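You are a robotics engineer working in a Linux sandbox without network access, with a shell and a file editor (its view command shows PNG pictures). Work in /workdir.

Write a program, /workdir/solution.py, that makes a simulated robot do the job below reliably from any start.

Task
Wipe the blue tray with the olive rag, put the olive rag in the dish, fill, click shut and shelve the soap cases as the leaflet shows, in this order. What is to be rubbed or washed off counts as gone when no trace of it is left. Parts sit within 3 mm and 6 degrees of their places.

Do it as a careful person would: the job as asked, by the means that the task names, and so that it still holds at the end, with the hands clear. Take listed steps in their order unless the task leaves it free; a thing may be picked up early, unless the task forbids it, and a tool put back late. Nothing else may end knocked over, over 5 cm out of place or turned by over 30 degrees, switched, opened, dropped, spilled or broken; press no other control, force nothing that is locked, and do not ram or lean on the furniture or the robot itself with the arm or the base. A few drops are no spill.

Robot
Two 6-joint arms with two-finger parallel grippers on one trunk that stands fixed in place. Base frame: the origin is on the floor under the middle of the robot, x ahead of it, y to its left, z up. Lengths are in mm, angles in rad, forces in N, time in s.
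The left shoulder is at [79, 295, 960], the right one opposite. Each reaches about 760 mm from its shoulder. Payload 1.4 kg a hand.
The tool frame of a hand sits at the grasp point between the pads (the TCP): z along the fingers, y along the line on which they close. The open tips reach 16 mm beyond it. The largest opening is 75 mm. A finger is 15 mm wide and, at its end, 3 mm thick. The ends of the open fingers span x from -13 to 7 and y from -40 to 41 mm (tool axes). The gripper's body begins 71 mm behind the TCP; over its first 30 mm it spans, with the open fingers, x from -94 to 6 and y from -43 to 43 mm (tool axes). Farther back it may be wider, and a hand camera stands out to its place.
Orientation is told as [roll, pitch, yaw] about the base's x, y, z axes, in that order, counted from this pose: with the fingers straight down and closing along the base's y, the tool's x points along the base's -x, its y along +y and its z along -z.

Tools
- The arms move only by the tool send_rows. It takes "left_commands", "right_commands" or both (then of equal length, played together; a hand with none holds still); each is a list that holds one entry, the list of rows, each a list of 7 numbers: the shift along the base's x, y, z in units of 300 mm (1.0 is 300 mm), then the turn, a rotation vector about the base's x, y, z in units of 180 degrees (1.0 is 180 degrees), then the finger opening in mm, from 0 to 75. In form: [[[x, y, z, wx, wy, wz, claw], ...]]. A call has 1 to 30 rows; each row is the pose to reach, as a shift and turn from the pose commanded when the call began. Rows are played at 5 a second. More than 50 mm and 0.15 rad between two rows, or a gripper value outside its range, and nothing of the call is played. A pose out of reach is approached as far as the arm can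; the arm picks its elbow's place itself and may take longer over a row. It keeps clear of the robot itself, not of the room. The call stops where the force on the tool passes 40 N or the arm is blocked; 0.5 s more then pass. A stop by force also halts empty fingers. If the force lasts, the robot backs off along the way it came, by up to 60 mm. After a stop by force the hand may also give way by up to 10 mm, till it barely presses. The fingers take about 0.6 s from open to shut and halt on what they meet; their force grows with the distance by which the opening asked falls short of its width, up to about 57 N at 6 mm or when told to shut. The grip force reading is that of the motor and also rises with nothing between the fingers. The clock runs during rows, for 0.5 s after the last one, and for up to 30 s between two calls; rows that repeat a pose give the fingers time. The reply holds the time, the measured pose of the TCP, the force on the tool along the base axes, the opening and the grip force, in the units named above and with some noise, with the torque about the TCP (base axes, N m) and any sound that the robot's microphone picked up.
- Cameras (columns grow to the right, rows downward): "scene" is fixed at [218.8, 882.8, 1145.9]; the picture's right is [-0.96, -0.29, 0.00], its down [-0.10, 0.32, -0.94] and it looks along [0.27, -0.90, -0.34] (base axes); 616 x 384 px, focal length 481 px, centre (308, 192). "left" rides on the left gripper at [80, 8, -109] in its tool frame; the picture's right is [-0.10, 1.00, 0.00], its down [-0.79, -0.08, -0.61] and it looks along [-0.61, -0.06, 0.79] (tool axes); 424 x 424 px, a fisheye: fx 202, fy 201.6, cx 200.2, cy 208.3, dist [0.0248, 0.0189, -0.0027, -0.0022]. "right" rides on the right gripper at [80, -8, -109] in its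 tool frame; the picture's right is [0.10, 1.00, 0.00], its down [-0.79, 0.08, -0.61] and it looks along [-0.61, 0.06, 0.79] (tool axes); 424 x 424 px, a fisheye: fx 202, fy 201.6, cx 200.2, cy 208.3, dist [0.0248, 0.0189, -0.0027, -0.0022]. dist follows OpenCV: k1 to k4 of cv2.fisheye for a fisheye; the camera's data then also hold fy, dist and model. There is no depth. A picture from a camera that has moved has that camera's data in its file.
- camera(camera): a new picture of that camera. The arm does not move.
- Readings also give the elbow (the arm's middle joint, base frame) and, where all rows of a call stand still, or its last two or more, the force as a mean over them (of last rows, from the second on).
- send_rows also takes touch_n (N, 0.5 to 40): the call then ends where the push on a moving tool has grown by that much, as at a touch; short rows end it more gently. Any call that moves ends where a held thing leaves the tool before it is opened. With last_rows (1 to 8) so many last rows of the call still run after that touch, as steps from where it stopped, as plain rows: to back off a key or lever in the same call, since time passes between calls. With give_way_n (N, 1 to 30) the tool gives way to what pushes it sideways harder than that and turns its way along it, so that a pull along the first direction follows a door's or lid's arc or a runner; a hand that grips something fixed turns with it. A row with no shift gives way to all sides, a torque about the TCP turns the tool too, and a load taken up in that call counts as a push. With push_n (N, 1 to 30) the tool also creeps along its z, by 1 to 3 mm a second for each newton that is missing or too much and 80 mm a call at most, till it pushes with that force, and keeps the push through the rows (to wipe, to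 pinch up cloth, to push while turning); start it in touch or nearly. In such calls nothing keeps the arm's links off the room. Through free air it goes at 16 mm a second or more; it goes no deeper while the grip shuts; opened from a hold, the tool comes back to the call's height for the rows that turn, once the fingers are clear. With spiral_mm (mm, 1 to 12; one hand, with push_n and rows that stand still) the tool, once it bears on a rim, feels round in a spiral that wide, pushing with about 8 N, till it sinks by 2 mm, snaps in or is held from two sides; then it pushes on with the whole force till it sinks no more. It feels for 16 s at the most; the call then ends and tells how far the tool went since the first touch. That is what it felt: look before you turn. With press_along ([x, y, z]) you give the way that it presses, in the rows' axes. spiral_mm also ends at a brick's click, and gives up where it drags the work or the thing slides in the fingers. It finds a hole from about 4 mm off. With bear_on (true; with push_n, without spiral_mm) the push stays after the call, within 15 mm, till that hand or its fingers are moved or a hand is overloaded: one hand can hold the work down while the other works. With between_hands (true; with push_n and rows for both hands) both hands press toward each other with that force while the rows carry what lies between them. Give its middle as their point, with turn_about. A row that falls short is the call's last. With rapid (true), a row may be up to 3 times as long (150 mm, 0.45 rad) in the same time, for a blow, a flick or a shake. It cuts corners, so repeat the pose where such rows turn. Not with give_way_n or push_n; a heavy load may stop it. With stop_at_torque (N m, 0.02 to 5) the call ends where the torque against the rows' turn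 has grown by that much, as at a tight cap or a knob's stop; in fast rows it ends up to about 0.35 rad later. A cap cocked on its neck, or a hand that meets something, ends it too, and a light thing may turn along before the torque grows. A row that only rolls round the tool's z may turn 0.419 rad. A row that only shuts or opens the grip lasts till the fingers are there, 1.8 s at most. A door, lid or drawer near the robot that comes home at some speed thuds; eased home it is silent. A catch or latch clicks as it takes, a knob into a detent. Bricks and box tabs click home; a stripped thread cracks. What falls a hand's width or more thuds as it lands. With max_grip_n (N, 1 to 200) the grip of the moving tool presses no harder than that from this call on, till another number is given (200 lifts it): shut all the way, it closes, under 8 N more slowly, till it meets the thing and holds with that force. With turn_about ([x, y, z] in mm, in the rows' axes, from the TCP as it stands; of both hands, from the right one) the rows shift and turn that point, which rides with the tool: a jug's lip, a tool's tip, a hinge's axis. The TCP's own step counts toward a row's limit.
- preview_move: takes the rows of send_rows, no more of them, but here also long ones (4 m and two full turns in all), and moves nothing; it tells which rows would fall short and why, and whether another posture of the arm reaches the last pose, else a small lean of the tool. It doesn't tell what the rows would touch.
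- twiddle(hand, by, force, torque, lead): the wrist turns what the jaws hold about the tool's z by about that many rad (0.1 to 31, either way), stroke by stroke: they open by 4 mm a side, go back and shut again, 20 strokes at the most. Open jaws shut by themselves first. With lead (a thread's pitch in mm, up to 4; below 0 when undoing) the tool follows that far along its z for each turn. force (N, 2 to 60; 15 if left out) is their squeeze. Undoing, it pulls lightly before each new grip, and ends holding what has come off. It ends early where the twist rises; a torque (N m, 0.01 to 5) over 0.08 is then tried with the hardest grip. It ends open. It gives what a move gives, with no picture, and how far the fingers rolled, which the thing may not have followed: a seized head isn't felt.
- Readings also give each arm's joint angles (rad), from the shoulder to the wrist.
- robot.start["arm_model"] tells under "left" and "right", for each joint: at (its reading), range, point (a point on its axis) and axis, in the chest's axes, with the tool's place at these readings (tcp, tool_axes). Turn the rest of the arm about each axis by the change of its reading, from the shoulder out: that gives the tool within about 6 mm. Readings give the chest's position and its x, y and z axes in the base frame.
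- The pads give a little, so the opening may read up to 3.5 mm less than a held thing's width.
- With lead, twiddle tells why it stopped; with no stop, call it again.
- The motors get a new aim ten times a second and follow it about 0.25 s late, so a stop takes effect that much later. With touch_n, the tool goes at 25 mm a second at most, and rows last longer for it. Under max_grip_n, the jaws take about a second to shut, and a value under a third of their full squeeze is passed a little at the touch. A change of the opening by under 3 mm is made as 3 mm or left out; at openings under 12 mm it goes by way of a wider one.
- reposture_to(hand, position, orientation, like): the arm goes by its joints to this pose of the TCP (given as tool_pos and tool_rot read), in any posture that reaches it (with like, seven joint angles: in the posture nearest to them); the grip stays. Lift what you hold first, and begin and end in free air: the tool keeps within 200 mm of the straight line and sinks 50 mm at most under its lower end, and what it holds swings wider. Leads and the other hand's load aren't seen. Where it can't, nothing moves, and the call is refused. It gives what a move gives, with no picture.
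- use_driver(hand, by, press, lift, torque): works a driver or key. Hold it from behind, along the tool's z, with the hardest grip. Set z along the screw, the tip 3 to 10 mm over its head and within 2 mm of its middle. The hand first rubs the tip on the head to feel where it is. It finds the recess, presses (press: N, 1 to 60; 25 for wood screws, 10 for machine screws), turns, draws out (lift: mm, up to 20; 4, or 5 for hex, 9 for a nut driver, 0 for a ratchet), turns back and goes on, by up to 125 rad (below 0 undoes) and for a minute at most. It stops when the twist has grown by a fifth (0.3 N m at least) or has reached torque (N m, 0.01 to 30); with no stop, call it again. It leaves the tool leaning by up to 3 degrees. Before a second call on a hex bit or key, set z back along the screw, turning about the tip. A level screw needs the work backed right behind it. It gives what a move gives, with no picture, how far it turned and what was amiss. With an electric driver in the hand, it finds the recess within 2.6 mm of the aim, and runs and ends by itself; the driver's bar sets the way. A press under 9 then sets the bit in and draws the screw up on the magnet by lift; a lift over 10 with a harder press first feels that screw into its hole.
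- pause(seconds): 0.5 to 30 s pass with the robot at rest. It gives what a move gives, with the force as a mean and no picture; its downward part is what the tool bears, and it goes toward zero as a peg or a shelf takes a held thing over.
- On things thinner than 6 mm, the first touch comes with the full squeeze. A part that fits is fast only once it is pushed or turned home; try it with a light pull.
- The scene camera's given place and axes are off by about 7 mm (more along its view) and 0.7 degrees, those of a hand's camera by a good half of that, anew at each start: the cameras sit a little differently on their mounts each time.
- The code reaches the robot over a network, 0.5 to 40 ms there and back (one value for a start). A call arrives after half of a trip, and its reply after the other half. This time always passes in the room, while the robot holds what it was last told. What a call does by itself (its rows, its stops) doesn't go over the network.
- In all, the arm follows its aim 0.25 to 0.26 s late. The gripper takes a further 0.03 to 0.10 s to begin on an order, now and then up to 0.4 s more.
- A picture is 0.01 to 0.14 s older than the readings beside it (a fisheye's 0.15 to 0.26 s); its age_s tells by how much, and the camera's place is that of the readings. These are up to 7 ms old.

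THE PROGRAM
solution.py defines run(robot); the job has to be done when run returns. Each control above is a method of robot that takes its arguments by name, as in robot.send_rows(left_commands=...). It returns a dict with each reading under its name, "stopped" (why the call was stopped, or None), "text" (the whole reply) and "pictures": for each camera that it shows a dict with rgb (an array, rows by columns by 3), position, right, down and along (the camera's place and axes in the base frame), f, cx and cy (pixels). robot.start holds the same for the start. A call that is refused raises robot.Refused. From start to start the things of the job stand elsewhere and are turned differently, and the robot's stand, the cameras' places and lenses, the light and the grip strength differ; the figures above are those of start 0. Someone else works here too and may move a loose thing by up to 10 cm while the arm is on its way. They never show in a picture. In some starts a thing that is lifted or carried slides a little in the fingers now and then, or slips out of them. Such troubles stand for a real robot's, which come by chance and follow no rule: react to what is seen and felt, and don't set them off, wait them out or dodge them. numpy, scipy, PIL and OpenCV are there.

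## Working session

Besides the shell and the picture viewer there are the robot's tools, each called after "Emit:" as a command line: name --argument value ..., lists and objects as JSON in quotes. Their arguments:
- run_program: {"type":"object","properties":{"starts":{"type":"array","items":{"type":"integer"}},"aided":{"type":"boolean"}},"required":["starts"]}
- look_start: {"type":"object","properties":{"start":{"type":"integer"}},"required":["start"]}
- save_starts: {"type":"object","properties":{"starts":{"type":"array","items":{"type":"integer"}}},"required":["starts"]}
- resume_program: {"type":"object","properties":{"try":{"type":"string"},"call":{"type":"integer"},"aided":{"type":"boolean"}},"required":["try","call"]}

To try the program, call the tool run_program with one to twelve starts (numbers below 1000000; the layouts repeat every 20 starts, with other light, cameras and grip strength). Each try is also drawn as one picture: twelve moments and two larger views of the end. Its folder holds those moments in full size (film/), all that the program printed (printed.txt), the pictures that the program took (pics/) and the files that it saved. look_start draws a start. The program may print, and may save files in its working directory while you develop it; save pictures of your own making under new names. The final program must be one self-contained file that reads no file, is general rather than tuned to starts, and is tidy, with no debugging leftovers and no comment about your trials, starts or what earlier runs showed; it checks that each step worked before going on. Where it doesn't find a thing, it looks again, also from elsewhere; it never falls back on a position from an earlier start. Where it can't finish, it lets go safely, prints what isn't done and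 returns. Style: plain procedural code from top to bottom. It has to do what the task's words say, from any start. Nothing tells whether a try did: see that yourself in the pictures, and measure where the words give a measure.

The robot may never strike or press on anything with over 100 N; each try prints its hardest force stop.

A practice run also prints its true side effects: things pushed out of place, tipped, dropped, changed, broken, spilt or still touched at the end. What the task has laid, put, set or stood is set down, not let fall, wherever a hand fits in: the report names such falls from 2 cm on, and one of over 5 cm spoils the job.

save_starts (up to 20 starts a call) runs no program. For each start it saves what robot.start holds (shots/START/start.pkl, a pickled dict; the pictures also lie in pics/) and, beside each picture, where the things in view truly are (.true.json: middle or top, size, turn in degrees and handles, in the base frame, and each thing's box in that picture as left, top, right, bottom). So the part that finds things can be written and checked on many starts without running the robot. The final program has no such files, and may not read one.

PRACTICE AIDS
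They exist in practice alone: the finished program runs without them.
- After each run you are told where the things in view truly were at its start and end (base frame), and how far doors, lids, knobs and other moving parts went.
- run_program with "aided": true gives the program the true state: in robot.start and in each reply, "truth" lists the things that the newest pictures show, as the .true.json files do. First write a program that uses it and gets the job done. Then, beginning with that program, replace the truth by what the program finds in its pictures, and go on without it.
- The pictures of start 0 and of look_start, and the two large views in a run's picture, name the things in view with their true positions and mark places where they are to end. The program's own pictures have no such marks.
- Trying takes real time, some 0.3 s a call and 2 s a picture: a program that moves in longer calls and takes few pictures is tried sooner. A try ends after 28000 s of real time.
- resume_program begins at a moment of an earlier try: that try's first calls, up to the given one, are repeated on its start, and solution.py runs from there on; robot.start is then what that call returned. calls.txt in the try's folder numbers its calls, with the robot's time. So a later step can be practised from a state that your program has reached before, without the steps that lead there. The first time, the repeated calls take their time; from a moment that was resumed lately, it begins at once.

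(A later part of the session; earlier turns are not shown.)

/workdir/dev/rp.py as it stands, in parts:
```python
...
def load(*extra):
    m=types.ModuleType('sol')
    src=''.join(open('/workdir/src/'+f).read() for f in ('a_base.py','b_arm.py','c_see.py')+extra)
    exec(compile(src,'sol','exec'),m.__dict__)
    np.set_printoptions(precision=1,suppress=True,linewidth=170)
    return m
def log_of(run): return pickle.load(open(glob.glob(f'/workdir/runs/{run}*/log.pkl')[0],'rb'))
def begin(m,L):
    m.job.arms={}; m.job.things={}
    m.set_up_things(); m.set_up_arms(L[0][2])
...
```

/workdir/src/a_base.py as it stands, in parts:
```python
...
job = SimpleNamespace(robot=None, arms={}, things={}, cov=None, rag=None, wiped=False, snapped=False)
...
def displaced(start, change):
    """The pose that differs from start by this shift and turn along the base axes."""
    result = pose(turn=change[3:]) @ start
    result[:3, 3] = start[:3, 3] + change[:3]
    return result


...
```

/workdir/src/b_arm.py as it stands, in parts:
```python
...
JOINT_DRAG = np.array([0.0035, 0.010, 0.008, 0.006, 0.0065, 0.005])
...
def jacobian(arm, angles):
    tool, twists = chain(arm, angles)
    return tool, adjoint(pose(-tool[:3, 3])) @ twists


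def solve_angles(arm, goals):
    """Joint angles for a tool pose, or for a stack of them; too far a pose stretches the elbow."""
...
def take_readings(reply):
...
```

View /workdir/view/s.png

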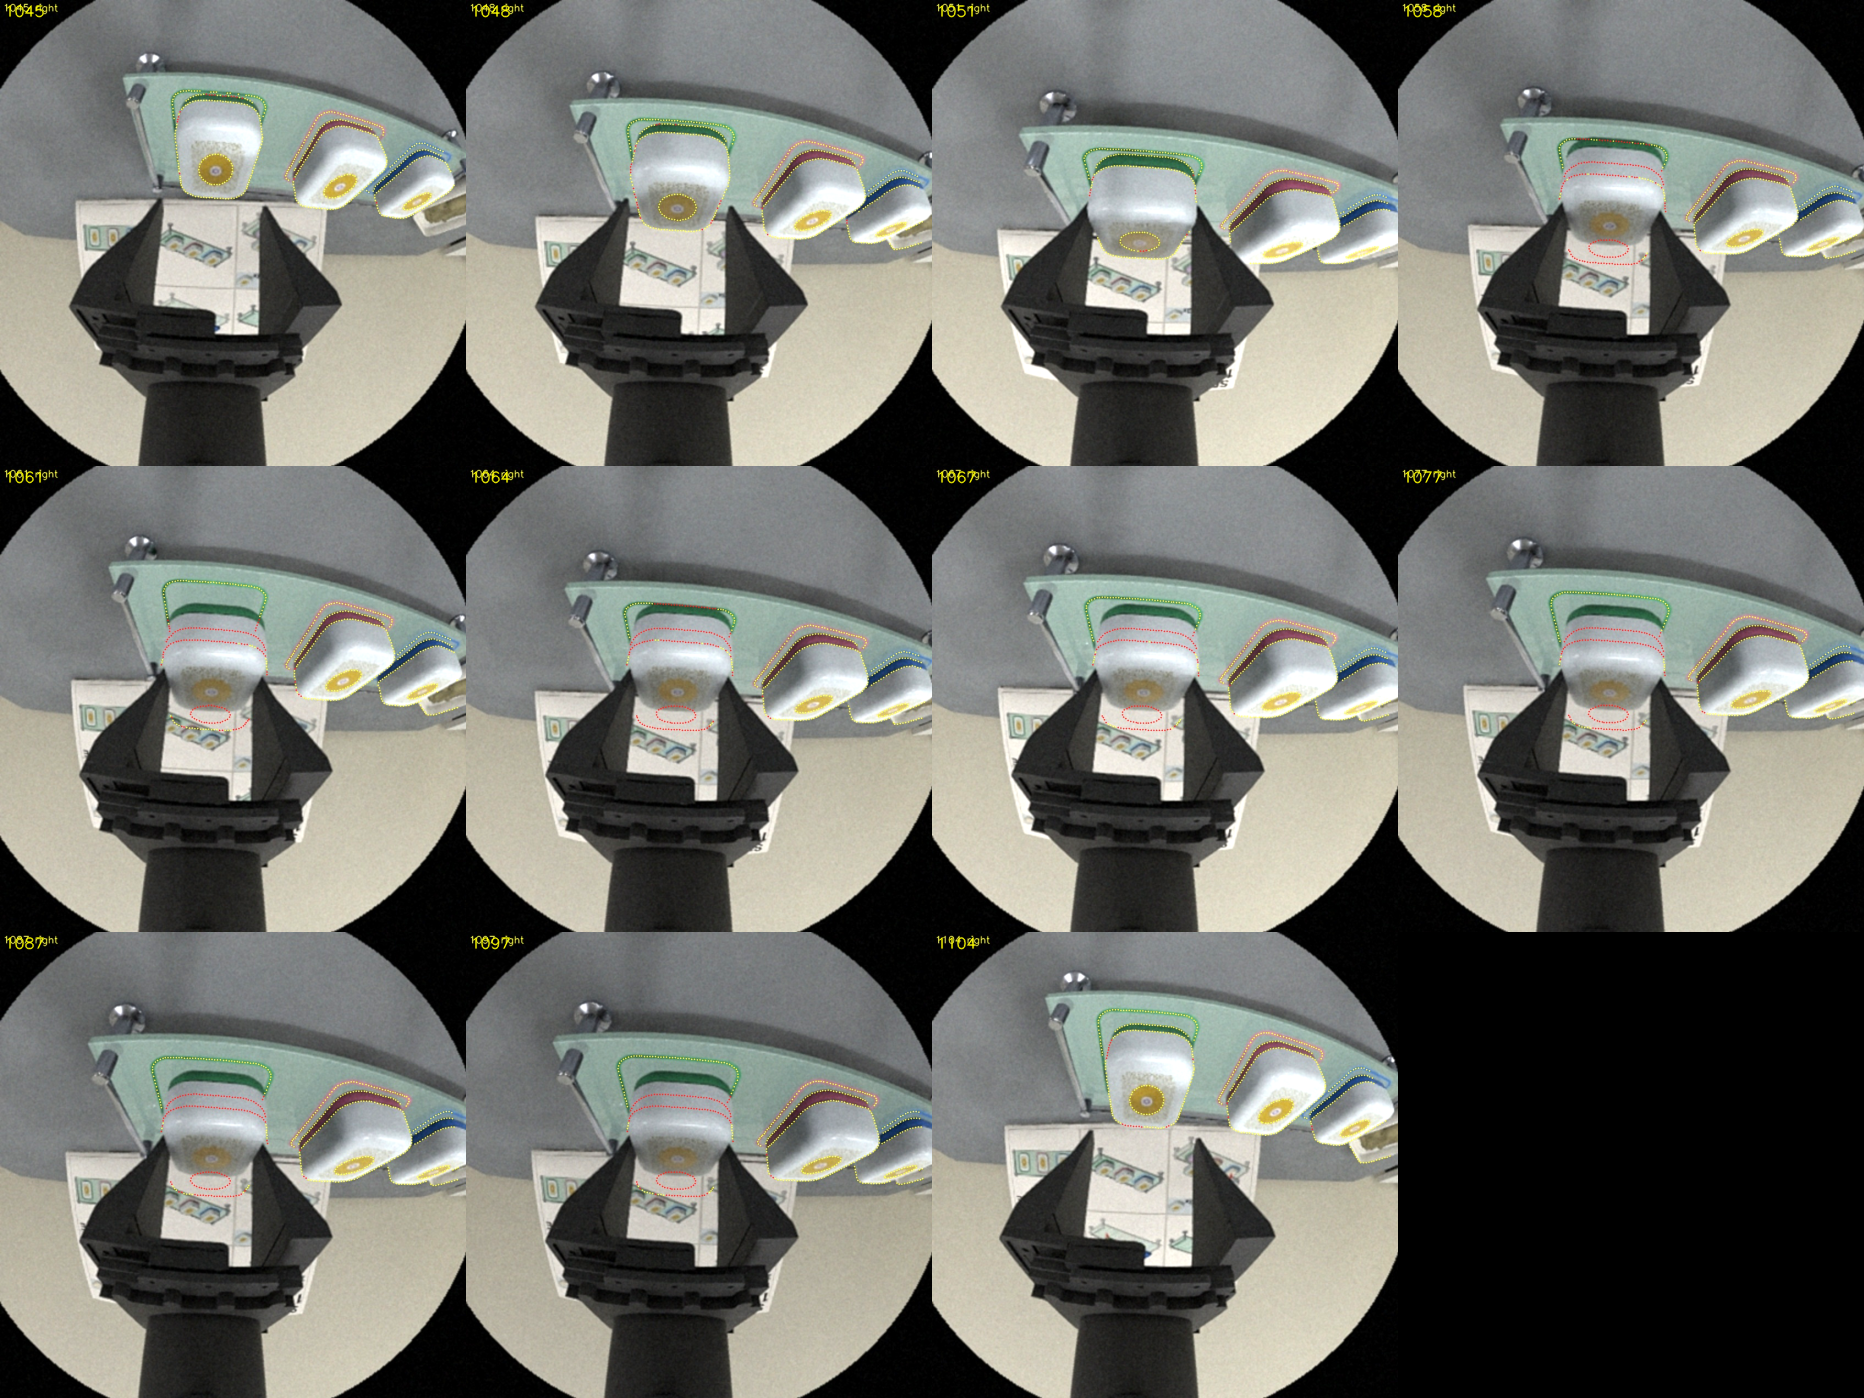

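```bash
cd /workdir/dev; python3 rows.py 021_start8 right 862 896 | cut -c1-220 | grep -v "\[\]$"; python3 - <<'E'
import sys; sys.path.insert(0,'/workdir/dev')
import rp, numpy as np
np.set_printoptions(precision=1,suppress=True,linewidth=170)
L=rp.log_of('021_start8')
prev=None
for i in range(862,896):
    n,k,r=L[i]
    if n=='camera': continue
    a=np.array(r['right_joint angles'])[[0,1,3,4,5,6]]
    if prev is not None: print(i,(a-prev)*1000)
    else: print(a*1000)
    prev=a
E
```

```text
862 [598.9 -77.4 803.7] [  2.  -32.1   1.4] F [0.9 0.4 0.4] gap 55.8 15.1 cmd pause 
864 [599.7 -77.5 804.2] [  2.  -32.3   1.3] F [ 1.6  0.9 -0.3] gap 55.8 15.4 cmd [ 2.9 -0.9  6.3] 
865 [598.2 -78.2 803.7] [  1.8 -32.    1.4] F [-0.3 -0.2 -2. ] gap 55.8 14.7 cmd [-0.5 -0.9  1.2] 
866 [599.5 -77.7 803.6] [  2.  -32.3   1.4] F [-4.2 -1.5 -0.9] gap 55.8 15.8 cmd [2.1 0.2 1.3] 
867 [599.7 -77.8 803.9] [  2.  -32.3   1.4] F [-0.2  0.1 -0.6] gap 55.8 14.9 cmd [-0.4 -0.9  0.3] 
868 [600.6 -76.8 808.4] [  1.6 -32.5   1.7] F [-2.3 -0.8 -0.6] gap 55.8 15.1 cmd [-0.9  2.7  0.7] 
869 [598.8 -77.8 803.6] [  1.9 -32.    1.8] F [-3.6 -0.8 -0.2] gap 55.8 14.8 cmd [-1.7 -0.8 -3.9] 
870 [600.  -77.  804.4] [  1.7 -32.6   1.6] F [ 1.6  1.4 -1.2] gap 55.8 15.6 cmd [0.9 0.9 0.7] 
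871 [597.5 -77.9 805.1] [  1.8 -31.7   1.6] F [-2.6 -0.9 -0.8] gap 55.8 15.2 cmd [-0.7 -0.5  0.9] 
872 [597.6 -77.9 805.1] [  1.8 -31.7   1.6] F [-3.  -1.3 -0.3] gap 55.8 15.1 cmd pause 
874 [599.6 -77.3 805.7] [  2.  -32.2   1.5] F [ 0.4 -0.3 -0.3] gap 55.8 15.2 cmd [ 0.3 -1.3 -3.4] 
875 [600.9 -77.4 806.1] [  2.2 -32.5   1.4] F [ 4.2  2.3 -0.9] gap 55.8 15.4 cmd [ 1.  -0.3  3.3] 
876 [599.  -77.  804.5] [  1.6 -32.3   1.7] F [2.1 1.2 0.1] gap 55.8 15.2 cmd [-1.4  1.1  3.2] 
877 [598.8 -78.6 802.7] [  1.6 -32.2   1.6] F [ 1.8  0.3 -0.3] gap 55.8 15.5 cmd [ 1.2 -0.6 -3.8] 
878 [597.2 -77.9 803.6] [  1.4 -31.9   1.9] F [-5.3 -2.9 -0.9] gap 55.8 15.6 cmd [-0.7 -0.4  1. ] 
879 [600.2 -78.2 805.6] [  1.8 -32.4   1.6] F [-0.9 -1.2 -1.2] gap 55.8 14.9 cmd [2.1 0.2 1.8] 
880 [599.6 -77.8 806. ] [  1.2 -32.4   2.3] F [-1.6 -0.8 -0.8] gap 55.8 14.8 cmd [-0.6  1.4 -0.7] 
881 [600.8 -76.4 806.1] [  2.6 -32.5   1.3] F [ 2.2  1.1 -0.9] gap 55.8 15.2 cmd [0.5 1.2 1.1] 
882 [600.8 -76.4 806. ] [  2.5 -32.5   1.3] F [ 2.2  1.  -0.9] gap 55.8 14.8 cmd pause 
884 [598.2 -78.3 803. ] [  1.5 -32.4   1.5] F [ 4.3  0.9 -1.3] gap 55.8 15.5 cmd [-2.1 -2.1  0.7] 
885 [599.5 -77.7 803. ] [  2.2 -32.5   1.5] F [ 1.2  0.6 -0.9] gap 55.8 15.0 cmd [ 0.8  0.3 -3.9] 
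886 [598.8 -78.7 802.9] [  1.4 -32.5   1.8] F [ 1.4  0.4 -1.4] gap 55.8 15.2 cmd [-0.7 -0.4  1.4] 
887 [598.7 -78.  806.6] [  2.2 -32.1   1.4] F [ 0.9  0.7 -0.8] gap 55.8 15.7 cmd [0.3 0.5 0.5] 
888 [599.  -76.7 804.3] [  1.6 -32.6   1.9] F [ 5.3  1.7 -0.7] gap 55.8 15.3 cmd [-0.5 -0.5 -3.1] 
889 [597.  -79.7 804.3] [  1.4 -31.9   1.6] F [-1.9 -1.5 -1. ] gap 55.8 15.3 cmd [ 0.  -0.9  1.7] 
890 [600.4 -78.3 805.8] [  1.8 -32.7   1.5] F [-1.   0.  -0.7] gap 55.8 15.1 cmd [3.1 1.2 1.8] 
891 [601.9 -78.1 806.1] [  1.9 -33.    1.4] F [ 2.5  1.2 -1. ] gap 55.8 15.5 cmd [-0.3 -0.9 -0.2] 
892 [601.9 -78.1 806.1] [  1.9 -33.    1.4] F [1. 1. 0.] gap 55.8 15.2 cmd pause 
894 [597.9 -78.4 802. ] [  1.9 -32.1   1.5] F [-3.6 -1.4 -0.4] gap 55.8 15.5 cmd [ -5.8   0.4 -12.9] 
895 [597.6 -76.9 802.4] [  1.9 -32.2   1.6] F [ 0.9  0.8 -0.2] gap 55.8 15.8 cmd [-2.9  1.4  3. ] 
896 [597.3 -77.2 799.9] [  1.9 -32.3   1.4] F [4.2 1.5 0.3] gap 59.7 0.1 cmd [0. 0. 0.] 
[ 415. 1059.  984.  562. 1742.  333.]
864 [ 0. -1.  0. -3.  0.  0.]
865 [0. 0. 2. 5. 2. 0.]
866 [ 0.  0.  2. -7.  0.  0.]
867 [0. 0. 0. 0. 0. 0.]
868 [  4.   0. -18.  15.   7.  -3.]
869 [ -4.   0.  14. -10. -11.  -4.]
870 [ 4.  0.  0. -7.  9.  6.]
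871 [-4.  0. -5. 21. -9.  0.]
872 [0. 0. 0. 0. 0. 0.]
874 [  0.   0.  -2. -11.   0.   0.]
875 [-1.  0.  2. -5.  0.  0.]
876 [5. 0. 5. 2. 7. 0.]
877 [-4.  0.  6. -5.  0. -2.]
878 [ 4.  0. -6. 12.  0.  0.]
879 [-4.  0. -3. -7. -2.  0.]
880 [ 2.  0. -4.  5.  4. -7.]
881 [ -2.   0.   2.  -8. -12.  10.]
882 [0. 0. 0. 0. 0. 0.]
884 [ 4. -6. 21. -9. 15.  0.]
885 [ -4.   0.   2.  -9. -14.  -3.]
886 [ 2.  0.  0.  5. 13. -2.]
887 [ -3.  -1. -14.  18. -13.   5.]
888 [  5.   1.   9. -18.  11.  -5.]
889 [-4.  0. -4. 21. -2.  4.]
890 [  0.   0.  -2. -15.   0.  -2.]
891 [ 0.  0.  0. -6.  0.  0.]
892 [0. 0. 0. 0. 0. 0.]
894 [ 0.  2.  9.  4. -5.  2.]
895 [ 2.  0. -2.  0.  0.  0.]
```

```bash
cd /workdir/dev; cat st.py rp.py; ls ../runs | tr '\n' ' ' | cut -c1-1500
```

```text
"""restore a logged view with the filter state before it"""
import sys,pickle,glob; sys.path.insert(0,'/workdir/dev')
import rp, numpy as np
from types import SimpleNamespace
def states(run): return pickle.load(open(glob.glob(f'/workdir/runs/{run}/states.pkl')[0],'rb'))
def log(run): return pickle.load(open(f'/workdir/runs/{run}/log.pkl','rb'))
def make_case(m,t):
    if hasattr(m,'becomes_case'): return m.becomes_case(t)
    up=[0,0,m.LID_SEAT]; t.kind,t.hull='case',np.vstack([m.TRAY,m.LID+up]); t.parts=[m.part(m.EMBLEM+up,'yellow',noise=.5),m.part(m.LID+up,'white'),*t.parts]
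def restore(m,L,s,post=False):
    n,h,cam,tool,things,shares,pre=s
    arms,ths,cov,wiped=pickle.loads(pre)
    m.job.things={}; m.set_up_things()
    m.job.arms={k:SimpleNamespace(**v) for k,v in arms.items()}
    for k in list(m.job.things):
        if k not in ths: del m.job.things[k]; continue
        if ths[k]['kind']=='case': make_case(m,m.job.things[k])
        vars(m.job.things[k]).update(ths[k])
    c=np.float64(cov); m.job.cov=c+np.diag(np.diag(c))*1e-6; m.job.wiped=wiped
    return m.take_view(h,L[n][2]['pictures'][h])
def truth(m,L,n,t):
    tn={'soap':t.name.replace(' soap',' guest soap'),'lid':'patterned lid','dish':'enamel dish'}.get(t.kind,t.name)
    q=[x for x in L[n][2].get('truth',[]) if x['name']==tn and 'centre' in x]
    return min(q,key=lambda x:np.linalg.norm(m.where(t)[:2,3]-x['centre'][:2])) if q else None
import pickle, glob, sys, types, numpy as np
sys.path.insert(0,'/workdir/dev')
from sheet import sheet
def load(*extra):
    m=types.ModuleType('sol')
    src=''.join(open('/workdir/src/'+f).read() for f in ('a_base.py','b_arm.py','c_see.py')+extra)
    exec(compile(src,'sol','exec'),m.__dict__)
    np.set_printoptions(precision=1,suppress=True,linewidth=170)
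    return m
def log_of(run): return pickle.load(open(glob.glob(f'/workdir/runs/{run}*/log.pkl')[0],'rb'))
def begin(m,L):
    m.job.arms={}; m.job.things={}
    m.set_up_things(); m.set_up_arms(L[0][2])
def steps(m,L,last=10**9):
    """yields (index, view) for hand pictures"""
    for i,(n,k,r) in enumerate(L[1:last+1],1):
        if n=='camera':
            h=k['camera']
            if h!='scene': yield i,m.take_view(h,r['pictures'][h])
        elif 'left_tool_pos' in r: m.take_readings(r)
def show(T):
    from scipy.spatial.transform import Rotation
    return np.r_[T[:3,3],np.degrees(Rotation.from_matrix(T[:3,:3]).as_euler('xyz'))]
def crop(m,view,T,rings,half=70,s=5,gain=1.4,cam=None):
    import cv2
    seen=m.inverse(m.camera_now(view) if cam is None else cam)@T
    c=m.project(view,m.carry(seen,[0,0,10]))
    M=np.array([[s,0,half*s-s*c[0]],[0,s,half*s-s*c[1]]])
    im=cv2.warpAffine(np.uint8(np.clip(view.lens['rgb'][...,::-1]*gain,0,255)),M,(2*half*s,2*half*s),flags=cv2.INTER_CUBIC)
    for r,col in rings:
        d=np.vstack([np.linspace(a,b,max(2,int(np.linalg.norm(a-b)/2)+1))[:-1] for a,b in zip(r,np.roll(r,-1,0))])
        for u in m.project(view,m.carry(seen,d)):
            cv2.circle(im,tuple(np.int32(np.round(M@[*u,1]))),1,col,-1)
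    return im
003_start0 004_start1 004_start13 004_start2 004_start5 004_start6 004_start8 005_start5 006_start5 007_start5 008_start5 009_start5 010_start0 010_start1 010_start2 010_start3 010_start4 010_start7 011_start5 012_start5 013_start5 014_start0 014_start1 014_start2 015_start2 016_start10 016_start2 016_start3 016_start4 016_start6 016_start7 016_start8 016_start9 017_start2 018_start11 018_start3 019_start12 019_start14 019_start15 019_start18 020_start13 020_start14 020_start16 020_start17 020_start19 020_start3 021_start10 021_start13 021_start16 021_start17 021_start7 021_start8 
```

```bash
cd /workdir/dev; cat > fr.py <<'E'
"""joint friction statistics from logs -> /tmp/fr.pkl"""
import sys,pickle,glob; sys.path.insert(0,'/workdir/dev')
import rp, numpy as np
m=rp.load()
out={}
for run in sys.argv[1:]:
    run=run.split('/')[-1]; L=pickle.load(open(f'/workdir/runs/{run}/log.pkl','rb')); rp.begin(m,L)
    R={h:[] for h in m.SIDE}
    for i,(n,k,r) in enumerate(L[1:],1):
        if n=='camera': continue
        prev={h:a.read for h,a in m.job.arms.items()}; pc={h:a.command for h,a in m.job.arms.items()}
        m.take_readings(r)
        if n=='reposture_to': m.job.arms[k['hand']].command=prev[k['hand']]
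        if n!='send_rows': continue
        for h,a in m.job.arms.items():
            c=k.get(h+'_commands')
            if not c: continue
            rows=np.array(c[0]); a.command=m.displaced(a.command,rows[-1,:6]*([300]*3+[np.pi]*3))
            f=lambda T:m.solve_angles(a,T)
            R[h].append(dict(i=i,n=len(rows),same=np.allclose(rows[0,:6],rows[-1,:6]),cmd=f(a.command),pcmd=f(pc[h]),q0=f(prev[h]),q1=f(a.read),gap=a.gap,claw=rows[-1,6],opts=[x for x in k if 'commands' not in x],F=r[h+'_contact_force']))
    out[run]=R
pickle.dump(out,open('/tmp/fr.pkl','wb'))
E
python3 fr.py ../runs/021_* ../runs/020_* ../runs/019_*; python3 - <<'E'
import pickle,numpy as np
np.set_printoptions(precision=1,suppress=True,linewidth=200,sign=' ')
D=pickle.load(open('/tmp/fr.pkl','rb'))
for run,R in D.items():
    for h,rs in R.items():
        s=[r for r in rs if r['n']==2 and r['same'] and np.abs(r['cmd']-r['q0']).max()>2e-3 and np.abs(r['cmd']-r['pcmd']).max()>1e-4]
        e=np.array([r['cmd']-r['q1'] for r in s])*1e3; d=np.array([r['q1']-r['q0'] for r in s])*1e3; u=e+d
        txt=[]
        for j in range(6):
            p=(d[:,j]>1)&(u[:,j]>2); n=(d[:,j]<-1)&(u[:,j]<-2)
            txt.append(f"{np.median(e[p,j]) if p.sum() else np.nan:5.1f}/{np.median(-e[n,j]) if n.sum() else np.nan:5.1f}({np.std(np.r_[e[p,j]-np.median(e[p,j]),e[n,j]-np.median(e[n,j])]):3.1f})")
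        print(run[:3],run[9:].ljust(2),h[0],f'{len(s):3d}',' '.join(txt))
E
```

```text
021 10 l  41   4.6/  2.9(2.6)   0.5/ 13.1(13.3)  -0.6/  8.7(8.8)  12.7/  7.0(3.8)   5.4/  4.1(2.6)   3.2/  3.5(2.5)
021 10 r  50   3.5/  3.9(1.0)  12.1/ 14.8(3.3)   7.0/  2.0(5.3)   1.8/  3.5(5.1)   3.8/  3.7(2.4)   4.6/  4.0(1.9)
021 13 l  34  11.3/  3.4(1.3)   7.8/ 14.1(11.9)  15.1/  5.2(9.1)  -7.3/  4.5(10.5)   4.8/  4.2(3.6)   3.7/  3.9(1.7)
021 13 r  52   3.0/  4.3(1.3)  15.4/ 19.7(5.2)  -4.9/ 11.0(11.2)   5.9/  1.3(4.4)   4.5/  5.3(2.0)   2.9/  3.8(1.6)
021 16 l  17   nan/  3.7(0.0)   nan/  9.9(16.9)  36.0/ 11.9(8.9)   3.7/  6.0(22.2)   4.2/  0.3(1.2)   5.4/  0.8(1.2)
021 16 r  84   3.1/  3.6(0.8)  11.0/ 13.5(3.7)   3.8/  9.5(5.9)  -0.2/  4.6(4.6)   6.4/  3.8(2.5)   3.8/  3.1(1.9)
021 17 l   5  10.2/  nan(0.0)   nan/-19.7(0.0)  22.9/  1.6(0.0)  -4.7/  7.1(10.8)   5.9/  nan(1.6)  10.0/  nan(0.0)
021 17 r  56   3.2/  4.6(0.9)   9.2/ 15.5(2.0)   1.1/  8.2(7.0)   5.6/  6.1(5.8)   4.2/  5.2(2.5)   3.3/  3.8(1.6)
021 7  l  40   4.4/  4.5(3.3)  -3.6/ 10.1(0.7)  10.9/ -0.1(5.9)  -0.8/  6.6(6.2)   6.4/  2.9(2.5)   3.9/  3.1(2.3)
021 7  r 118   4.2/  1.1(1.2)  10.1/ 11.6(7.8)  -1.6/ 16.6(8.1)   5.2/  0.7(5.6)   5.4/  5.2(2.5)   4.1/  2.9(2.4)
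021 8  l  27  11.1/  3.3(1.1)  11.9/ 11.9(15.7)  11.4/  6.8(7.7)   1.7/  5.8(6.3)   6.6/  3.0(2.2)   4.0/  3.8(3.1)
021 8  r 272   2.1/  4.7(1.7)  28.6/ 14.3(8.2)   0.1/ 15.2(8.5)   7.3/ -0.9(7.0)   5.9/  3.9(2.4)  -0.4/  9.6(2.4)
020 13 l  66  11.5/  7.8(1.9)   nan/ 13.4(10.1)  38.3/ 18.4(5.5)  12.9/-10.6(5.9)   0.5/  9.7(3.8)   3.6/  5.7(2.2)
020 13 r  64   2.9/  4.0(1.2)  11.7/ 12.9(3.3)   6.3/ 10.9(5.8)   3.8/  5.5(5.6)   5.7/  4.4(2.3)   3.4/  3.9(2.4)
020 14 l  70   7.9/  4.1(2.1)   0.7/ 14.6(8.9)  10.8/ 10.8(7.2)   1.0/ 10.3(4.8)   4.7/  4.1(2.1)   2.0/  8.7(3.2)
020 14 r  44   1.4/  4.2(1.4)   nan/ 12.7(1.3)   nan/ 19.2(8.4)   4.5/  3.0(7.3)   4.5/  4.7(2.4)   2.2/  4.6(2.5)
numpy/_core/fromnumeric.py:3860: RuntimeWarning: Mean of empty slice.
  return _methods._mean(a, axis=axis, dtype=dtype,
numpy/_core/_methods.py:144: RuntimeWarning: invalid value encountered in scalar divide
  ret = ret.dtype.type(ret / rcount)
Traceback (most recent call last):
  File "<stdin>", line 10, in <module>
IndexError: too many indices for array: array is 1-dimensional, but 2 were indexed
```

```bash
cd /workdir/dev; python3 - <<'E'
import pickle,numpy as np
np.set_printoptions(precision=1,suppress=True,linewidth=200,sign=' ')
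D=pickle.load(open('/tmp/fr.pkl','rb'))
f=lambda v:' '.join(f'{x:6.1f}' for x in v*1e3)
for r in D['021_start8']['right']:
    if 858<r['i']<896 or 930<r['i']<966: print(r['i'],r['n'],'u',f(r['cmd']-r['q0']),'| d',f(r['q1']-r['q0']),'| e',f(r['cmd']-r['q1']))
E
```

```text
861 3 u   -4.6   18.5   -0.6  -28.9   -2.7  -13.1 | d   -1.2    7.3   17.1  -32.5   -1.6   -1.8 | e   -3.3   11.3  -17.7    3.6   -1.1  -11.3
864 2 u   -6.3    0.3  -17.4    0.2   -0.1  -12.6 | d   -0.1   -0.8    0.9   -3.7    2.3    0.8 | e   -6.2    1.2  -18.4    3.8   -2.4  -13.5
865 2 u   -6.7    0.4  -23.2   13.9   -0.1  -13.7 | d    0.4   -1.5    3.0    4.6    1.8    0.7 | e   -7.1    1.9  -26.2    9.3   -1.9  -14.4
866 2 u   -7.6    0.7  -25.6    0.2   -0.3  -15.7 | d   -0.7    0.8    1.0   -8.0   -2.5   -1.8 | e   -6.9   -0.1  -26.6    8.2    2.2  -13.9
867 2 u   -8.6    0.8  -31.1   16.2   -0.2  -15.8 | d   -0.3    0.4   -1.9    1.5   -0.2   -0.3 | e   -8.3    0.4  -29.2   14.6   -0.0  -15.5
868 2 u   -0.0    0.8  -31.9   16.5   11.9  -17.3 | d    2.9    0.4  -18.4   17.2    6.5   -2.0 | e   -3.0    0.4  -13.4   -0.7    5.4  -15.3
869 2 u   -9.0    0.3   -0.6   -7.9  -16.1  -16.7 | d   -3.1    1.6   13.6   -9.2  -10.8   -3.9 | e   -5.9   -1.3  -14.2    1.3   -5.3  -12.9
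870 2 u    0.0    0.4  -17.9    0.1   15.9   -0.1 | d    3.0   -2.9    5.9  -11.6   10.0    4.1 | e   -3.0    3.3  -23.9   11.7    5.9   -4.2
871 2 u   -8.6    0.5  -24.1   17.3  -14.5   -9.7 | d   -1.8    0.9  -10.3   24.1   -7.1    1.5 | e   -6.8   -0.4  -13.8   -6.8   -7.4  -11.3
874 2 u   -6.9    0.2   -0.2  -22.7   -0.2  -11.2 | d   -0.4   -0.4    1.8  -11.1   -0.0   -0.6 | e   -6.5    0.6   -2.0  -11.7   -0.1  -10.6
875 2 u   -7.6    0.2  -14.3    0.1   -0.1  -11.8 | d   -1.3   -0.7    1.7   -6.9   -1.4   -1.5 | e   -6.2    0.9  -16.0    6.9    1.3  -10.4
876 2 u   -0.0  -12.6   -0.4    0.0   13.6  -11.5 | d    4.2    0.4    4.1    1.6    8.1    0.5 | e   -4.2  -13.0   -4.4   -1.6    5.5  -12.0
877 2 u   -7.5    0.3  -16.1    0.1   -0.2  -13.2 | d   -2.6    0.0    6.6   -4.8   -1.0   -0.2 | e   -4.9    0.3  -22.7    4.9    0.8  -13.0
878 2 u   -5.2    0.6  -29.4   16.3   -0.1  -14.0 | d    2.5   -1.2   -3.4   10.3    0.9   -0.9 | e   -7.8    1.8  -26.0    6.1   -1.0  -13.1
879 2 u   -8.6    0.8  -28.0    0.3   -0.3  -14.0 | d   -3.4    0.9   -6.5   -4.1   -3.2   -0.6 | e   -5.1   -0.1  -21.5    4.4    2.9  -13.4
880 2 u   -0.0    0.3  -18.3   -0.1   10.9  -16.6 | d    3.0   -0.9    0.0    1.8    5.2   -7.4 | e   -3.1    1.2  -18.3   -1.9    5.8   -9.2
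881 2 u   -8.6    0.5  -21.7    0.2  -14.0   10.2 | d   -3.8   -0.2    1.6   -8.3  -15.6   10.0 | e   -4.8    0.6  -23.4    8.5    1.5    0.2
884 2 u   -0.0  -12.6   -0.4   -0.1   22.3   -9.9 | d    3.4   -3.7   17.4   -5.8   16.6    1.8 | e   -3.4   -8.9  -17.8    5.7    5.7  -11.7
885 2 u   -9.1    0.6  -21.8    0.6  -14.6  -14.0 | d   -3.5    0.1    1.5   -8.4  -13.4   -4.2 | e   -5.6    0.6  -23.3    9.0   -1.2   -9.8
886 2 u   -0.0    0.6  -29.8   20.4   18.9   -8.9 | d    2.7    0.2   -1.0    5.4   13.0   -1.1 | e   -2.7    0.4  -28.8   15.0    5.9   -7.7
887 2 u   -8.5    0.9  -32.7   18.5  -14.4    0.2 | d   -3.0   -1.7  -13.4   17.6  -14.0    3.2 | e   -5.4    2.6  -19.4    0.8   -0.4   -3.0
888 2 u   -0.0    0.2   -0.0  -19.4   18.7   -9.7 | d    5.2    1.4    9.4  -16.5   10.9   -3.6 | e   -5.2   -1.2   -9.4   -2.9    7.7   -6.1
889 2 u   -9.2    0.4  -22.0   13.8   -0.0    0.0 | d   -3.7   -2.3   -0.1   15.1   -0.4    3.7 | e   -5.5    2.7  -21.8   -1.4    0.4   -3.6
890 2 u   -5.7    0.8  -19.6  -18.0   -0.2   -8.9 | d   -0.1    1.1   -2.9  -13.3   -0.1   -1.5 | e   -5.6   -0.4  -16.6   -4.7   -0.1   -7.4
891 2 u   -6.6    0.3  -18.6    0.1   -0.1   -9.4 | d   -0.7    1.6   -2.3   -4.7   -0.1   -0.9 | e   -5.9   -1.2  -16.3    4.8   -0.0   -8.5
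894 4 u   -3.5   20.1  -16.6   13.9   -6.3   -3.0 | d    0.5    1.2    8.6    5.3   -6.0    1.8 | e   -3.9   18.9  -25.2    8.6   -0.3   -4.9
895 2 u    0.0    0.0   -0.0    0.0    0.0    0.0 | d    2.9   -0.8    0.6   -1.4    1.6    1.3 | e   -2.9    0.8   -0.6    1.4   -1.6   -1.3
933 3 u   -7.2   21.6   -1.4  -29.3    2.1   -9.3 | d   -0.1   11.6    2.7  -25.7    1.2   -1.7 | e   -7.0   10.0   -4.1   -3.6    0.9   -7.6
936 2 u   -8.9    0.1   -0.2   -7.8   -0.1  -10.0 | d   -0.9    0.9    5.1   -8.3   -0.3   -2.0 | e   -8.1   -0.8   -5.4    0.5    0.3   -8.0
937 2 u   -9.2  -13.7   -0.8    8.6   -0.1   -8.2 | d   -0.3   -1.7    5.4    2.7   -0.3   -0.6 | e   -8.9  -12.0   -6.2    5.9    0.2   -7.6
938 2 u  -10.0    0.3  -16.0    0.2   -0.1   -9.6 | d   -1.2    0.9   -3.7    4.5   -1.3   -0.6 | e   -8.8   -0.6  -12.2   -4.4    1.1   -9.0
939 2 u  -10.3    0.4  -16.3    0.3   -0.1  -10.3 | d    0.1   -0.1    1.4   -1.3    0.0    0.1 | e  -10.3    0.5  -17.7    1.5   -0.2  -10.4
940 2 u  -11.4    0.5  -19.2    0.3   -0.2  -12.0 | d   -2.6    0.7   -2.6   -0.1    0.4   -0.9 | e   -8.8   -0.2  -16.6    0.4   -0.5  -11.1
941 2 u    0.0    0.4  -19.1    0.1   10.5   -0.1 | d    3.7    0.4   -1.7    2.0    2.6    7.4 | e   -3.7   -0.0  -17.4   -1.9    7.9   -7.5
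942 2 u   -7.5    0.5  -21.8    0.2   -0.2  -13.4 | d   -1.9   -0.5   -5.6    1.6   -0.6   -2.5 | e   -5.6    1.0  -16.2   -1.4    0.4  -10.9
943 2 u   -0.0    0.0    0.1   -7.7   14.3  -11.7 | d    2.4   -1.9   19.6   -9.6    7.4   -0.6 | e   -2.4    1.9  -19.4    2.0    7.0  -11.1
946 2 u   -0.0    0.5  -27.2   16.0   -8.6   -8.5 | d    2.8    0.5   -1.5    1.5   -1.7    2.5 | e   -2.8    0.0  -25.7   14.5   -6.9  -11.0
947 2 u   -6.3    0.6  -29.2   17.2   -0.0  -11.9 | d   -1.5   -1.6   -5.5   10.0   -0.8   -0.7 | e   -4.8    2.1  -23.7    7.2    0.8  -11.3
948 2 u   -0.0    0.6  -25.5    0.0   11.1  -12.9 | d    1.4    0.1  -11.8    3.9    5.6   -0.5 | e   -1.5    0.4  -13.7   -3.9    5.5  -12.4
949 2 u   -7.3    0.2   -0.3  -10.4  -15.2  -14.4 | d   -2.5    2.0   16.3  -18.1  -12.2   -3.7 | e   -4.7   -1.8  -16.6    7.8   -3.1  -10.8
950 2 u   -0.0  -17.1   -0.9   -9.0   13.8  -11.6 | d    2.1   -4.3   10.4  -14.4    4.0    0.0 | e   -2.2  -12.9  -11.3    5.4    9.8  -11.7
951 2 u   -6.6  -16.6   -1.0    0.4   -0.2  -14.5 | d   -2.8   -0.7    3.0   -2.1    0.6    1.0 | e   -3.8  -15.9   -4.1    2.6   -0.8  -15.5
952 2 u   -0.0  -20.8   -1.1    0.4   -0.2  -17.1 | d    1.7   -0.7    1.5   -1.5   -2.3   -3.7 | e   -1.7  -20.1   -2.6    1.9    2.1  -13.3
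953 2 u    0.0  -23.3   -1.6    0.6   14.7   -0.2 | d    0.8   -4.6    7.0   -3.0    8.4    5.5 | e   -0.8  -18.8   -8.6    3.6    6.4   -5.7
956 2 u   -0.0    0.6  -29.7   23.6   -0.0   -6.5 | d    1.3   -1.1    0.2   11.7    0.1    1.7 | e   -1.3    1.7  -29.9   11.9   -0.1   -8.2
957 2 u   -0.1    0.7  -27.6    0.0    8.9  -13.0 | d    1.2    0.5  -18.5    5.3    7.2   -0.1 | e   -1.2    0.1   -9.2   -5.3    1.6  -12.9
958 2 u   -7.6    0.3   -0.4   -8.6  -21.0  -14.2 | d   -3.2   -0.9   15.8  -14.1  -19.1   -2.3 | e   -4.4    1.1  -16.3    5.5   -1.9  -11.9
959 2 u   -0.0    0.3  -23.6   17.1   14.2  -13.4 | d    3.5   -0.8   -2.1   14.4   11.0   -0.7 | e   -3.5    1.1  -21.5    2.7    3.2  -12.7
960 2 u   -6.2    0.7  -22.4  -11.1   -0.3  -13.1 | d   -3.4    1.2  -12.6   -7.6   -1.5   -0.2 | e   -2.7   -0.5   -9.8   -3.5    1.2  -12.9
961 2 u   -0.0    0.0   -0.0    9.3    0.0   -0.0 | d    3.3    0.4   16.3    3.7   -0.3    6.3 | e   -3.3   -0.4  -16.3    5.7    0.3   -6.3
962 2 u   -6.5    0.6  -25.7    0.3   -0.2  -13.8 | d   -1.7   -0.7  -13.0    5.7   -1.3   -1.4 | e   -4.8    1.3  -12.7   -5.4    1.1  -12.3
963 2 u   -0.0    0.1    0.1  -16.5   11.7  -14.5 | d    3.4    1.6   17.5  -22.9   10.6    0.2 | e   -3.4   -1.5  -17.5    6.4    1.1  -14.7
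```

```bash
cd /workdir; for r in runs/021_* runs/020_*; do echo $r $(grep -c reposture $r/calls.txt) $(grep REPLY $r/trace.txt | grep -v heard | cut -c1-110 | head -3); done
```

```text
runs/021_start10 0
runs/021_start13 0
runs/021_start16 2 120 REPLY send_rows stopped in row 4 (right hand): the held thing left the tool; the commanded pose is now 257 REPLY send_rows None ['left hand out of reach, approached as far as the arm can: row 3 (row 3: joint 4
runs/021_start17 0
runs/021_start7 0
runs/021_start8 1 176 REPLY send_rows stopped in row 1 (left hand): the held thing left the tool; the commanded pose is now
runs/020_start13 1 221 REPLY send_rows stopped in row 4 (right hand): the held thing left the tool; the commanded pose is no
runs/020_start14 2 231 REPLY send_rows stopped in row 5 (left hand): the held thing left the tool; the commanded pose is now 352 REPLY send_rows stopped in row 11 (right hand): the held thing left the tool; the commanded pose is no
runs/020_start16 0
runs/020_start17 2 202 REPLY send_rows stopped in row 5 (left hand): the held thing left the tool; the commanded pose is now 227 REPLY send_rows stopped in row 5 (left hand): the held thing left the tool; the commanded pose is now
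runs/020_start19 1 501 REPLY send_rows stopped in row 3 (right hand): the force on the tool passed its limit at 40 N (the re
runs/020_start3 0
```

```bash
cd /workdir/dev; cat > fr2.py <<'E'
import pickle,numpy as np,sys
sys.path.insert(0,'/workdir/dev'); import rp
m=rp.load()
np.set_printoptions(precision=1,suppress=True,linewidth=200,sign=' ')
D=pickle.load(open('/tmp/fr.pkl','rb'))
f=lambda v:' '.join(f'{x:5.1f}' for x in v)
for run,h in [x.split(':') for x in sys.argv[1:]]:
    L=rp.log_of(run); rp.begin(m,L); a=m.job.arms[h]
    rs=[r for r in D[run][h] if np.linalg.norm(r['F'])<7]
    print('==',run,h)
    for k in range(0,len(rs)-10,25):
        A=[];b=[]
        for r in rs[k:k+25]:
            d=r['q1']-r['q0']; e=r['cmd']-r['q1']; Ji=np.linalg.inv(m.jacobian(a,r['q1'])[1])
            for j in range(6):
                if abs(d[j])>0.004: A.append(Ji[j]/m.JOINT_DRAG[j]); b.append((e[j]-m.JOINT_DRAG[j]*np.sign(d[j]))/m.JOINT_DRAG[j])
        A=np.array(A); b=np.array(b); x=np.linalg.lstsq(A,b)[0]
        print(rs[k]['i'],f(x*[1,1,1,1e3,1e3,1e3]),'rms',round(np.std(b),2),round(np.std(b-A@x),2))
E
python3 fr2.py 021_start8:right 021_start7:right 021_start13:left 021_start13:right 021_start16:right
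```

```text
== 021_start8 right
1   1.3  -0.1   0.8   0.8  -3.8  -1.5 rms 0.9 0.86
136   2.7  -2.0   3.0   1.3  -4.3   0.4 rms 1.6 1.18
221   2.4  -0.6   3.1   0.5  -1.8   6.1 rms 1.66 1.1
256   2.8  -2.6   1.0  -4.7  -0.5   1.4 rms 2.32 1.13
368   3.7  -2.4   2.5  -2.3  -1.6  -2.3 rms 1.69 0.94
515   1.8  -0.3   2.2  -1.3  -1.4   5.4 rms 1.84 1.14
551   3.2  -1.6   1.6  -4.2  -1.6   2.0 rms 1.96 1.12
603   1.8  -2.4   0.4  -6.2   0.1   0.8 rms 1.81 1.49
646   4.4  -2.5   2.4  -3.9  -7.7   1.0 rms 1.68 1.14
814   3.4  -0.4   4.9  -2.7  -9.3   4.8 rms 1.66 0.84
855   5.4  -3.4   4.9   0.6 -11.4  -4.1 rms 1.74 1.06
890   2.7   0.1   3.3  -2.4  -5.6   5.2 rms 1.96 1.03
933 -138.6 344.6   6.0  -0.5 -13.9 649.1 rms 1.46 0.97
967   2.1  -1.7   0.5  -4.5  -2.1   2.7 rms 1.38 0.91
1010   2.5  -2.3   0.9  -5.3  -2.7   2.8 rms 1.44 0.85
1049 -161.1 395.8 -21.8 1094.5 503.8 1071.0 rms 1.82 1.51
1089  -0.5  -2.4  -1.5  -7.2   7.1   2.4 rms 1.59 1.24
1134   3.9  -2.4   2.3  -1.5  -8.7   1.3 rms 1.44 1.27
1165   2.0  -1.0   1.2  -2.7  -2.6   3.9 rms 1.45 1.01
1211   2.8  -3.2   1.4  -5.0  -2.9   3.2 rms 1.61 1.01
== 021_start7 right
1   1.8   0.5   1.2   0.5  -3.2   1.0 rms 0.95 0.72
132   1.0   0.2   1.5   0.2  -1.9  -0.5 rms 1.35 1.11
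265   1.5   0.7   3.9   1.5  -6.8  -0.3 rms 2.06 1.49
349  -1.4   0.0  -1.8   1.6  10.2  -4.6 rms 4.13 3.17
396   0.9   1.5  -0.1   0.2   0.4   2.1 rms 1.32 0.95
440   1.2   1.8   1.0   2.1  -1.2  -0.5 rms 1.59 0.98
486  -0.2  -0.8  -5.8  -8.5   6.9   0.2 rms 1.49 1.08
521  -0.1   1.1   0.1  -0.4   0.6  -1.1 rms 0.84 0.75
564   0.6   2.0   0.5   0.5  -2.1   3.0 rms 1.04 0.86
677   1.3   0.7  -3.0  -1.2  -0.1  -1.9 rms 1.77 1.39
714   0.3   1.6   0.2   0.1   0.2   0.9 rms 1.38 0.96
760   1.4   1.4   0.7   0.9  -3.3   1.9 rms 1.33 1.03
== 021_start13 left
2   0.4   2.4  -0.6   8.8   1.2   5.2 rms 1.89 1.84
72  -1.0   0.5  -1.9   5.0   4.0   1.0 rms 1.7 1.61
166   1.5   0.9   0.9   1.1  -6.6  -0.1 rms 0.9 0.81
255   0.6  -0.2  -0.1   2.2  -0.8   1.2 rms 0.72 0.63
358   1.6   0.1   2.2   0.4  -8.1  -0.1 rms 0.95 0.87
573   1.3  -1.2   2.7  -5.6  -8.1   0.2 rms 0.96 0.83
618   2.1   0.3  -0.5  -1.4  -3.4   4.8 rms 1.5 1.31
== 021_start13 right
1   0.9  -0.0   0.3  -1.8  -0.5   0.1 rms 1.11 0.96
133   0.7  -0.4   1.3  -0.6  -2.1  -0.8 rms 1.37 1.33
211   1.9  -1.0   1.9  -0.6  -3.8  -2.1 rms 1.68 1.38
340   1.9   0.0   1.4   0.5  -3.5   1.3 rms 1.46 1.22
396  -0.2  -0.0  -1.0  -0.1   3.9   0.4 rms 1.2 1.15
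452   0.4   0.0  -0.4  -2.8   1.9  -2.3 rms 1.58 1.25
504   3.4  -0.7   1.2   1.0  -1.6  -5.7 rms 1.78 1.23
641   1.2   0.0   0.5   1.7  -1.6  -2.6 rms 1.48 1.29
== 021_start16 right
1   1.0  -0.4   1.5  -1.5  -3.5   0.0 rms 0.81 0.74
138   1.8   0.9   1.0   2.1  -5.4   0.2 rms 0.91 0.84
187   1.1   0.1   1.4   1.1  -2.3   1.1 rms 1.36 1.19
272   1.8   0.7   2.3   6.4  -7.2  -1.7 rms 0.91 0.85
323   0.6   0.4   0.7   1.3  -1.5  -0.2 rms 0.99 0.96
368   0.0  -0.8  -0.7   0.8   2.6  -0.6 rms 0.99 0.95
426   0.7  -0.1  -0.2   0.5  -0.8   0.6 rms 1.16 1.14
471   0.8  -0.1   0.2   1.0  -2.7  -0.8 rms 0.6 0.58
519   1.4  -0.8   1.1   0.4  -4.8  -3.8 rms 0.89 0.82
617   1.3   0.6   2.1   0.9  -7.4   2.0 rms 0.93 0.87
664   1.2  -0.7   1.9  -2.7  -4.9   0.9 rms 0.86 0.75
```

```bash
cd /workdir/dev; grep -h "commanded pose" ../runs/02*/trace.txt | head -2 | cut -c1-500; cat > fr3.py <<'E'
import pickle,numpy as np,sys
sys.path.insert(0,'/workdir/dev'); import rp
m=rp.load()
D=pickle.load(open('/tmp/fr.pkl','rb'))
f=lambda v:' '.join(f'{x:5.1f}' for x in v)
for run in D:
  L=pickle.load(open(f'/workdir/runs/{run}/log.pkl','rb')); rp.begin(m,L)
  for h in m.SIDE:
    a=m.job.arms[h]
    cuts=[0]+[i for i,(n,k,r) in enumerate(L) if n=='reposture_to' and k['hand']==h]+[10**6]
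    for lo,hi in zip(cuts,cuts[1:]):
        rs=[r for r in D[run][h] if np.linalg.norm(r['F'])<7 and lo<r['i']<hi-1]
        A=[];b=[]
        for r in rs:
            d=r['q1']-r['q0']; e=r['cmd']-r['q1']; Ji=np.linalg.inv(m.jacobian(a,r['q1'])[1])
            for j in range(6):
                if abs(d[j])>0.004: A.append(Ji[j]/m.JOINT_DRAG[j]); b.append((e[j]-m.JOINT_DRAG[j]*np.sign(d[j]))/m.JOINT_DRAG[j])
        if len(rs)<20: continue
        A=np.array(A); b=np.array(b); w=np.ones(len(b))
        for _ in range(6):
            x=np.linalg.lstsq(A*w[:,None],b*w)[0]; w=1/np.sqrt(1+(b-A@x)**2)
        print(run[:3],run[9:].ljust(2),h[0],f'{lo:4d} {len(rs):3d}',f(x*[1,1,1,1e3,1e3,1e3]),'| start rot',f(np.array(L[0][2][h+'_tool_rot'])*1e3),'F',L[0][2][h+'_contact_force'])
E
python3 fr3.py
```

```text
 221     REPLY send_rows stopped in row 4 (right hand): the held thing left the tool; the commanded pose is now the measured one ['stopped in row 4 (right hand): the held thing left the tool; the commanded pose is now the measured one'] [-0.4, -0.8, 0.0] [1.2, 2.8, 0.3]
 231    REPLY send_rows stopped in row 5 (left hand): the held thing left the tool; the commanded pose is now the measured one ['stopped in row 5 (left hand): the held thing left the tool; the commanded pose is now the measured one'] [-0.6, 1.2, -1.0] [-0.7, 0.0, -0.3]
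021 10 l    0 178   1.2  -0.4   1.2  -1.4  -6.6   0.6 | start rot   3.0  -4.0   0.0 F [0.3, 0.3, 0.0]
021 10 r    0 197   0.7  -0.2   0.8   1.3  -1.8  -0.9 | start rot  -9.0   2.0  -2.0 F [-0.3, 0.3, -0.4]
021 13 l    0 170   1.0  -0.0   0.7  -0.7  -4.1   1.8 | start rot  -9.0   0.0  -2.0 F [-0.5, -0.1, 0.3]
021 13 r    0 207   0.7   0.1   0.8  -0.8  -1.0  -0.3 | start rot -14.0   2.0  -4.0 F [0.8, 0.0, 1.1]
021 16 l    0  59  -0.3   1.9   1.4   2.8  -3.7   5.2 | start rot  -3.0   2.0   0.0 F [0.2, 0.5, -0.1]
021 16 l  258  43   1.8  -0.1   1.8  -1.1  -6.3   0.6 | start rot  -3.0   2.0   0.0 F [0.2, 0.5, -0.1]
021 16 r  121 249   1.3   0.0   0.9   0.7  -3.9  -0.8 | start rot -14.0   0.0  -2.0 F [-1.0, 0.8, -0.6]
021 17 l    0  82   0.6   0.2   1.3  -0.9  -3.5   1.1 | start rot  -7.0   9.0  -5.0 F [0.0, 0.3, -0.9]
021 17 r    0 253   1.3  -0.3   1.3   1.7  -4.0   0.4 | start rot  -1.0  -7.0   5.0 F [0.4, 0.2, 0.2]
021 7  l    0 156   0.0   0.2   0.5   1.0  -2.7   1.4 | start rot   2.0 -12.0   0.0 F [0.5, 0.1, 0.8]
021 7  r    0 302   1.0   0.9   0.8   0.7  -1.7   0.3 | start rot  -5.0  16.0  10.0 F [-0.9, -0.1, -0.4]
021 8  l    0  51   0.5  -0.6   0.1  -1.1   0.1   6.0 | start rot   2.0  -5.0  -2.0 F [-0.8, -0.3, -0.2]
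021 8  l  177 163   0.3   0.1   0.7   1.6  -4.3  -0.7 | start rot   2.0  -5.0  -2.0 F [-0.8, -0.3, -0.2]
021 8  r    0 501   2.1  -1.5   1.4  -3.7  -2.1   3.4 | start rot -11.0   3.0   0.0 F [0.5, -0.3, 0.3]
020 13 l    0 194   0.9   0.7   1.0   1.1   2.2   0.9 | start rot  -9.0   0.0  -2.0 F [-0.5, -0.1, 0.3]
020 13 r    0  48   1.3   0.2   0.7  -0.2  -3.1   0.5 | start rot -14.0   2.0  -4.0 F [0.8, 0.0, 1.1]
020 13 r  222 219   0.2   0.0   0.6   0.3  -1.5  -0.2 | start rot -14.0   2.0  -4.0 F [0.8, 0.0, 1.1]
020 14 l    0  68   0.4   0.9  -0.1   2.3   0.4   2.3 | start rot  -7.0   2.0  -4.0 F [0.1, -0.1, 0.1]
020 14 l  232 166   1.8   0.6   2.3  -1.8  -6.1  -2.4 | start rot  -7.0   2.0  -4.0 F [0.1, -0.1, 0.1]
020 14 r    0  62   0.6  -0.4  -0.3   0.4   1.7  -0.7 | start rot  -9.0   5.0  -4.0 F [-0.8, 0.0, 0.0]
020 14 r  353 163   1.9  -0.2   1.4   1.0  -4.5  -0.8 | start rot  -9.0   5.0  -4.0 F [-0.8, 0.0, 0.0]
020 17 l    0  45  -0.7   0.6   0.0   4.6   2.1   1.3 | start rot  -7.0   9.0  -5.0 F [0.0, 0.3, -0.9]
020 17 l  228  40   0.6  -0.0   0.3   0.5  -2.6  -0.3 | start rot  -7.0   9.0  -5.0 F [0.0, 0.3, -0.9]
020 17 r    0 480  -0.9  -2.5  -1.7   3.0  11.8   3.7 | start rot  -1.0  -7.0   5.0 F [0.4, 0.2, 0.2]
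020 19 l    0 110   1.0   1.7   0.9   0.8  -5.3   2.2 | start rot   2.0  -5.0  -2.0 F [-0.2, 0.3, -0.2]
020 19 r    0 175   1.2  -0.1   0.5   0.6  -2.7  -0.5 | start rot -12.0   0.0  -5.0 F [0.0, -0.1, 0.1]
020 19 r  502  95   1.0  -0.1   1.0  -1.5  -5.0   0.9 | start rot -12.0   0.0  -5.0 F [0.0, -0.1, 0.1]
020 3  l    0 206   0.9  -0.5   0.5   0.4  -2.5   1.3 | start rot  -9.0 -14.0   0.0 F [-0.3, -0.2, -0.6]
020 3  r    0 201   1.2   0.4   0.8   0.2  -4.0  -0.7 | start rot  -7.0   2.0  -3.0 F [0.2, 0.3, -0.1]
019 12 l    0 149   1.0  -0.3   1.3  -0.1  -4.8  -0.5 | start rot   5.0  -4.0   0.0 F [-0.6, 0.6, 0.4]
019 12 r    0 301   0.1  -0.4   0.7   0.6  -2.6   0.1 | start rot -12.0   0.0  -2.0 F [-0.2, -0.3, -0.2]
019 14 l    0  57   1.3   0.6   2.1   0.5  -6.8  -4.6 | start rot  -7.0   2.0  -4.0 F [0.1, -0.1, 0.1]
019 14 r    0  30   1.8  -0.5   1.3  -1.1  -8.2   0.2 | start rot  -9.0   5.0  -4.0 F [-0.8, 0.0, 0.0]
019 15 l    0 162   1.7  -0.1   1.3   0.5  -6.3   1.2 | start rot  -3.0  -2.0   0.0 F [-0.3, 0.2, -0.2]
019 15 r    0 290   1.6   0.5   1.2   1.4  -3.5  -1.5 | start rot -13.0   0.0  -4.0 F [0.9, -0.1, 0.1]
019 18 l    0 141   1.1  -0.3   0.6   0.7  -4.9   0.7 | start rot   0.0  -4.0  -4.0 F [-0.3, 0.9, -0.3]
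019 18 r    0 286   1.0   0.5   1.0  -1.1  -4.1  -0.1 | start rot   7.0   0.0   0.0 F [-0.5, 0.6, -0.5]
```

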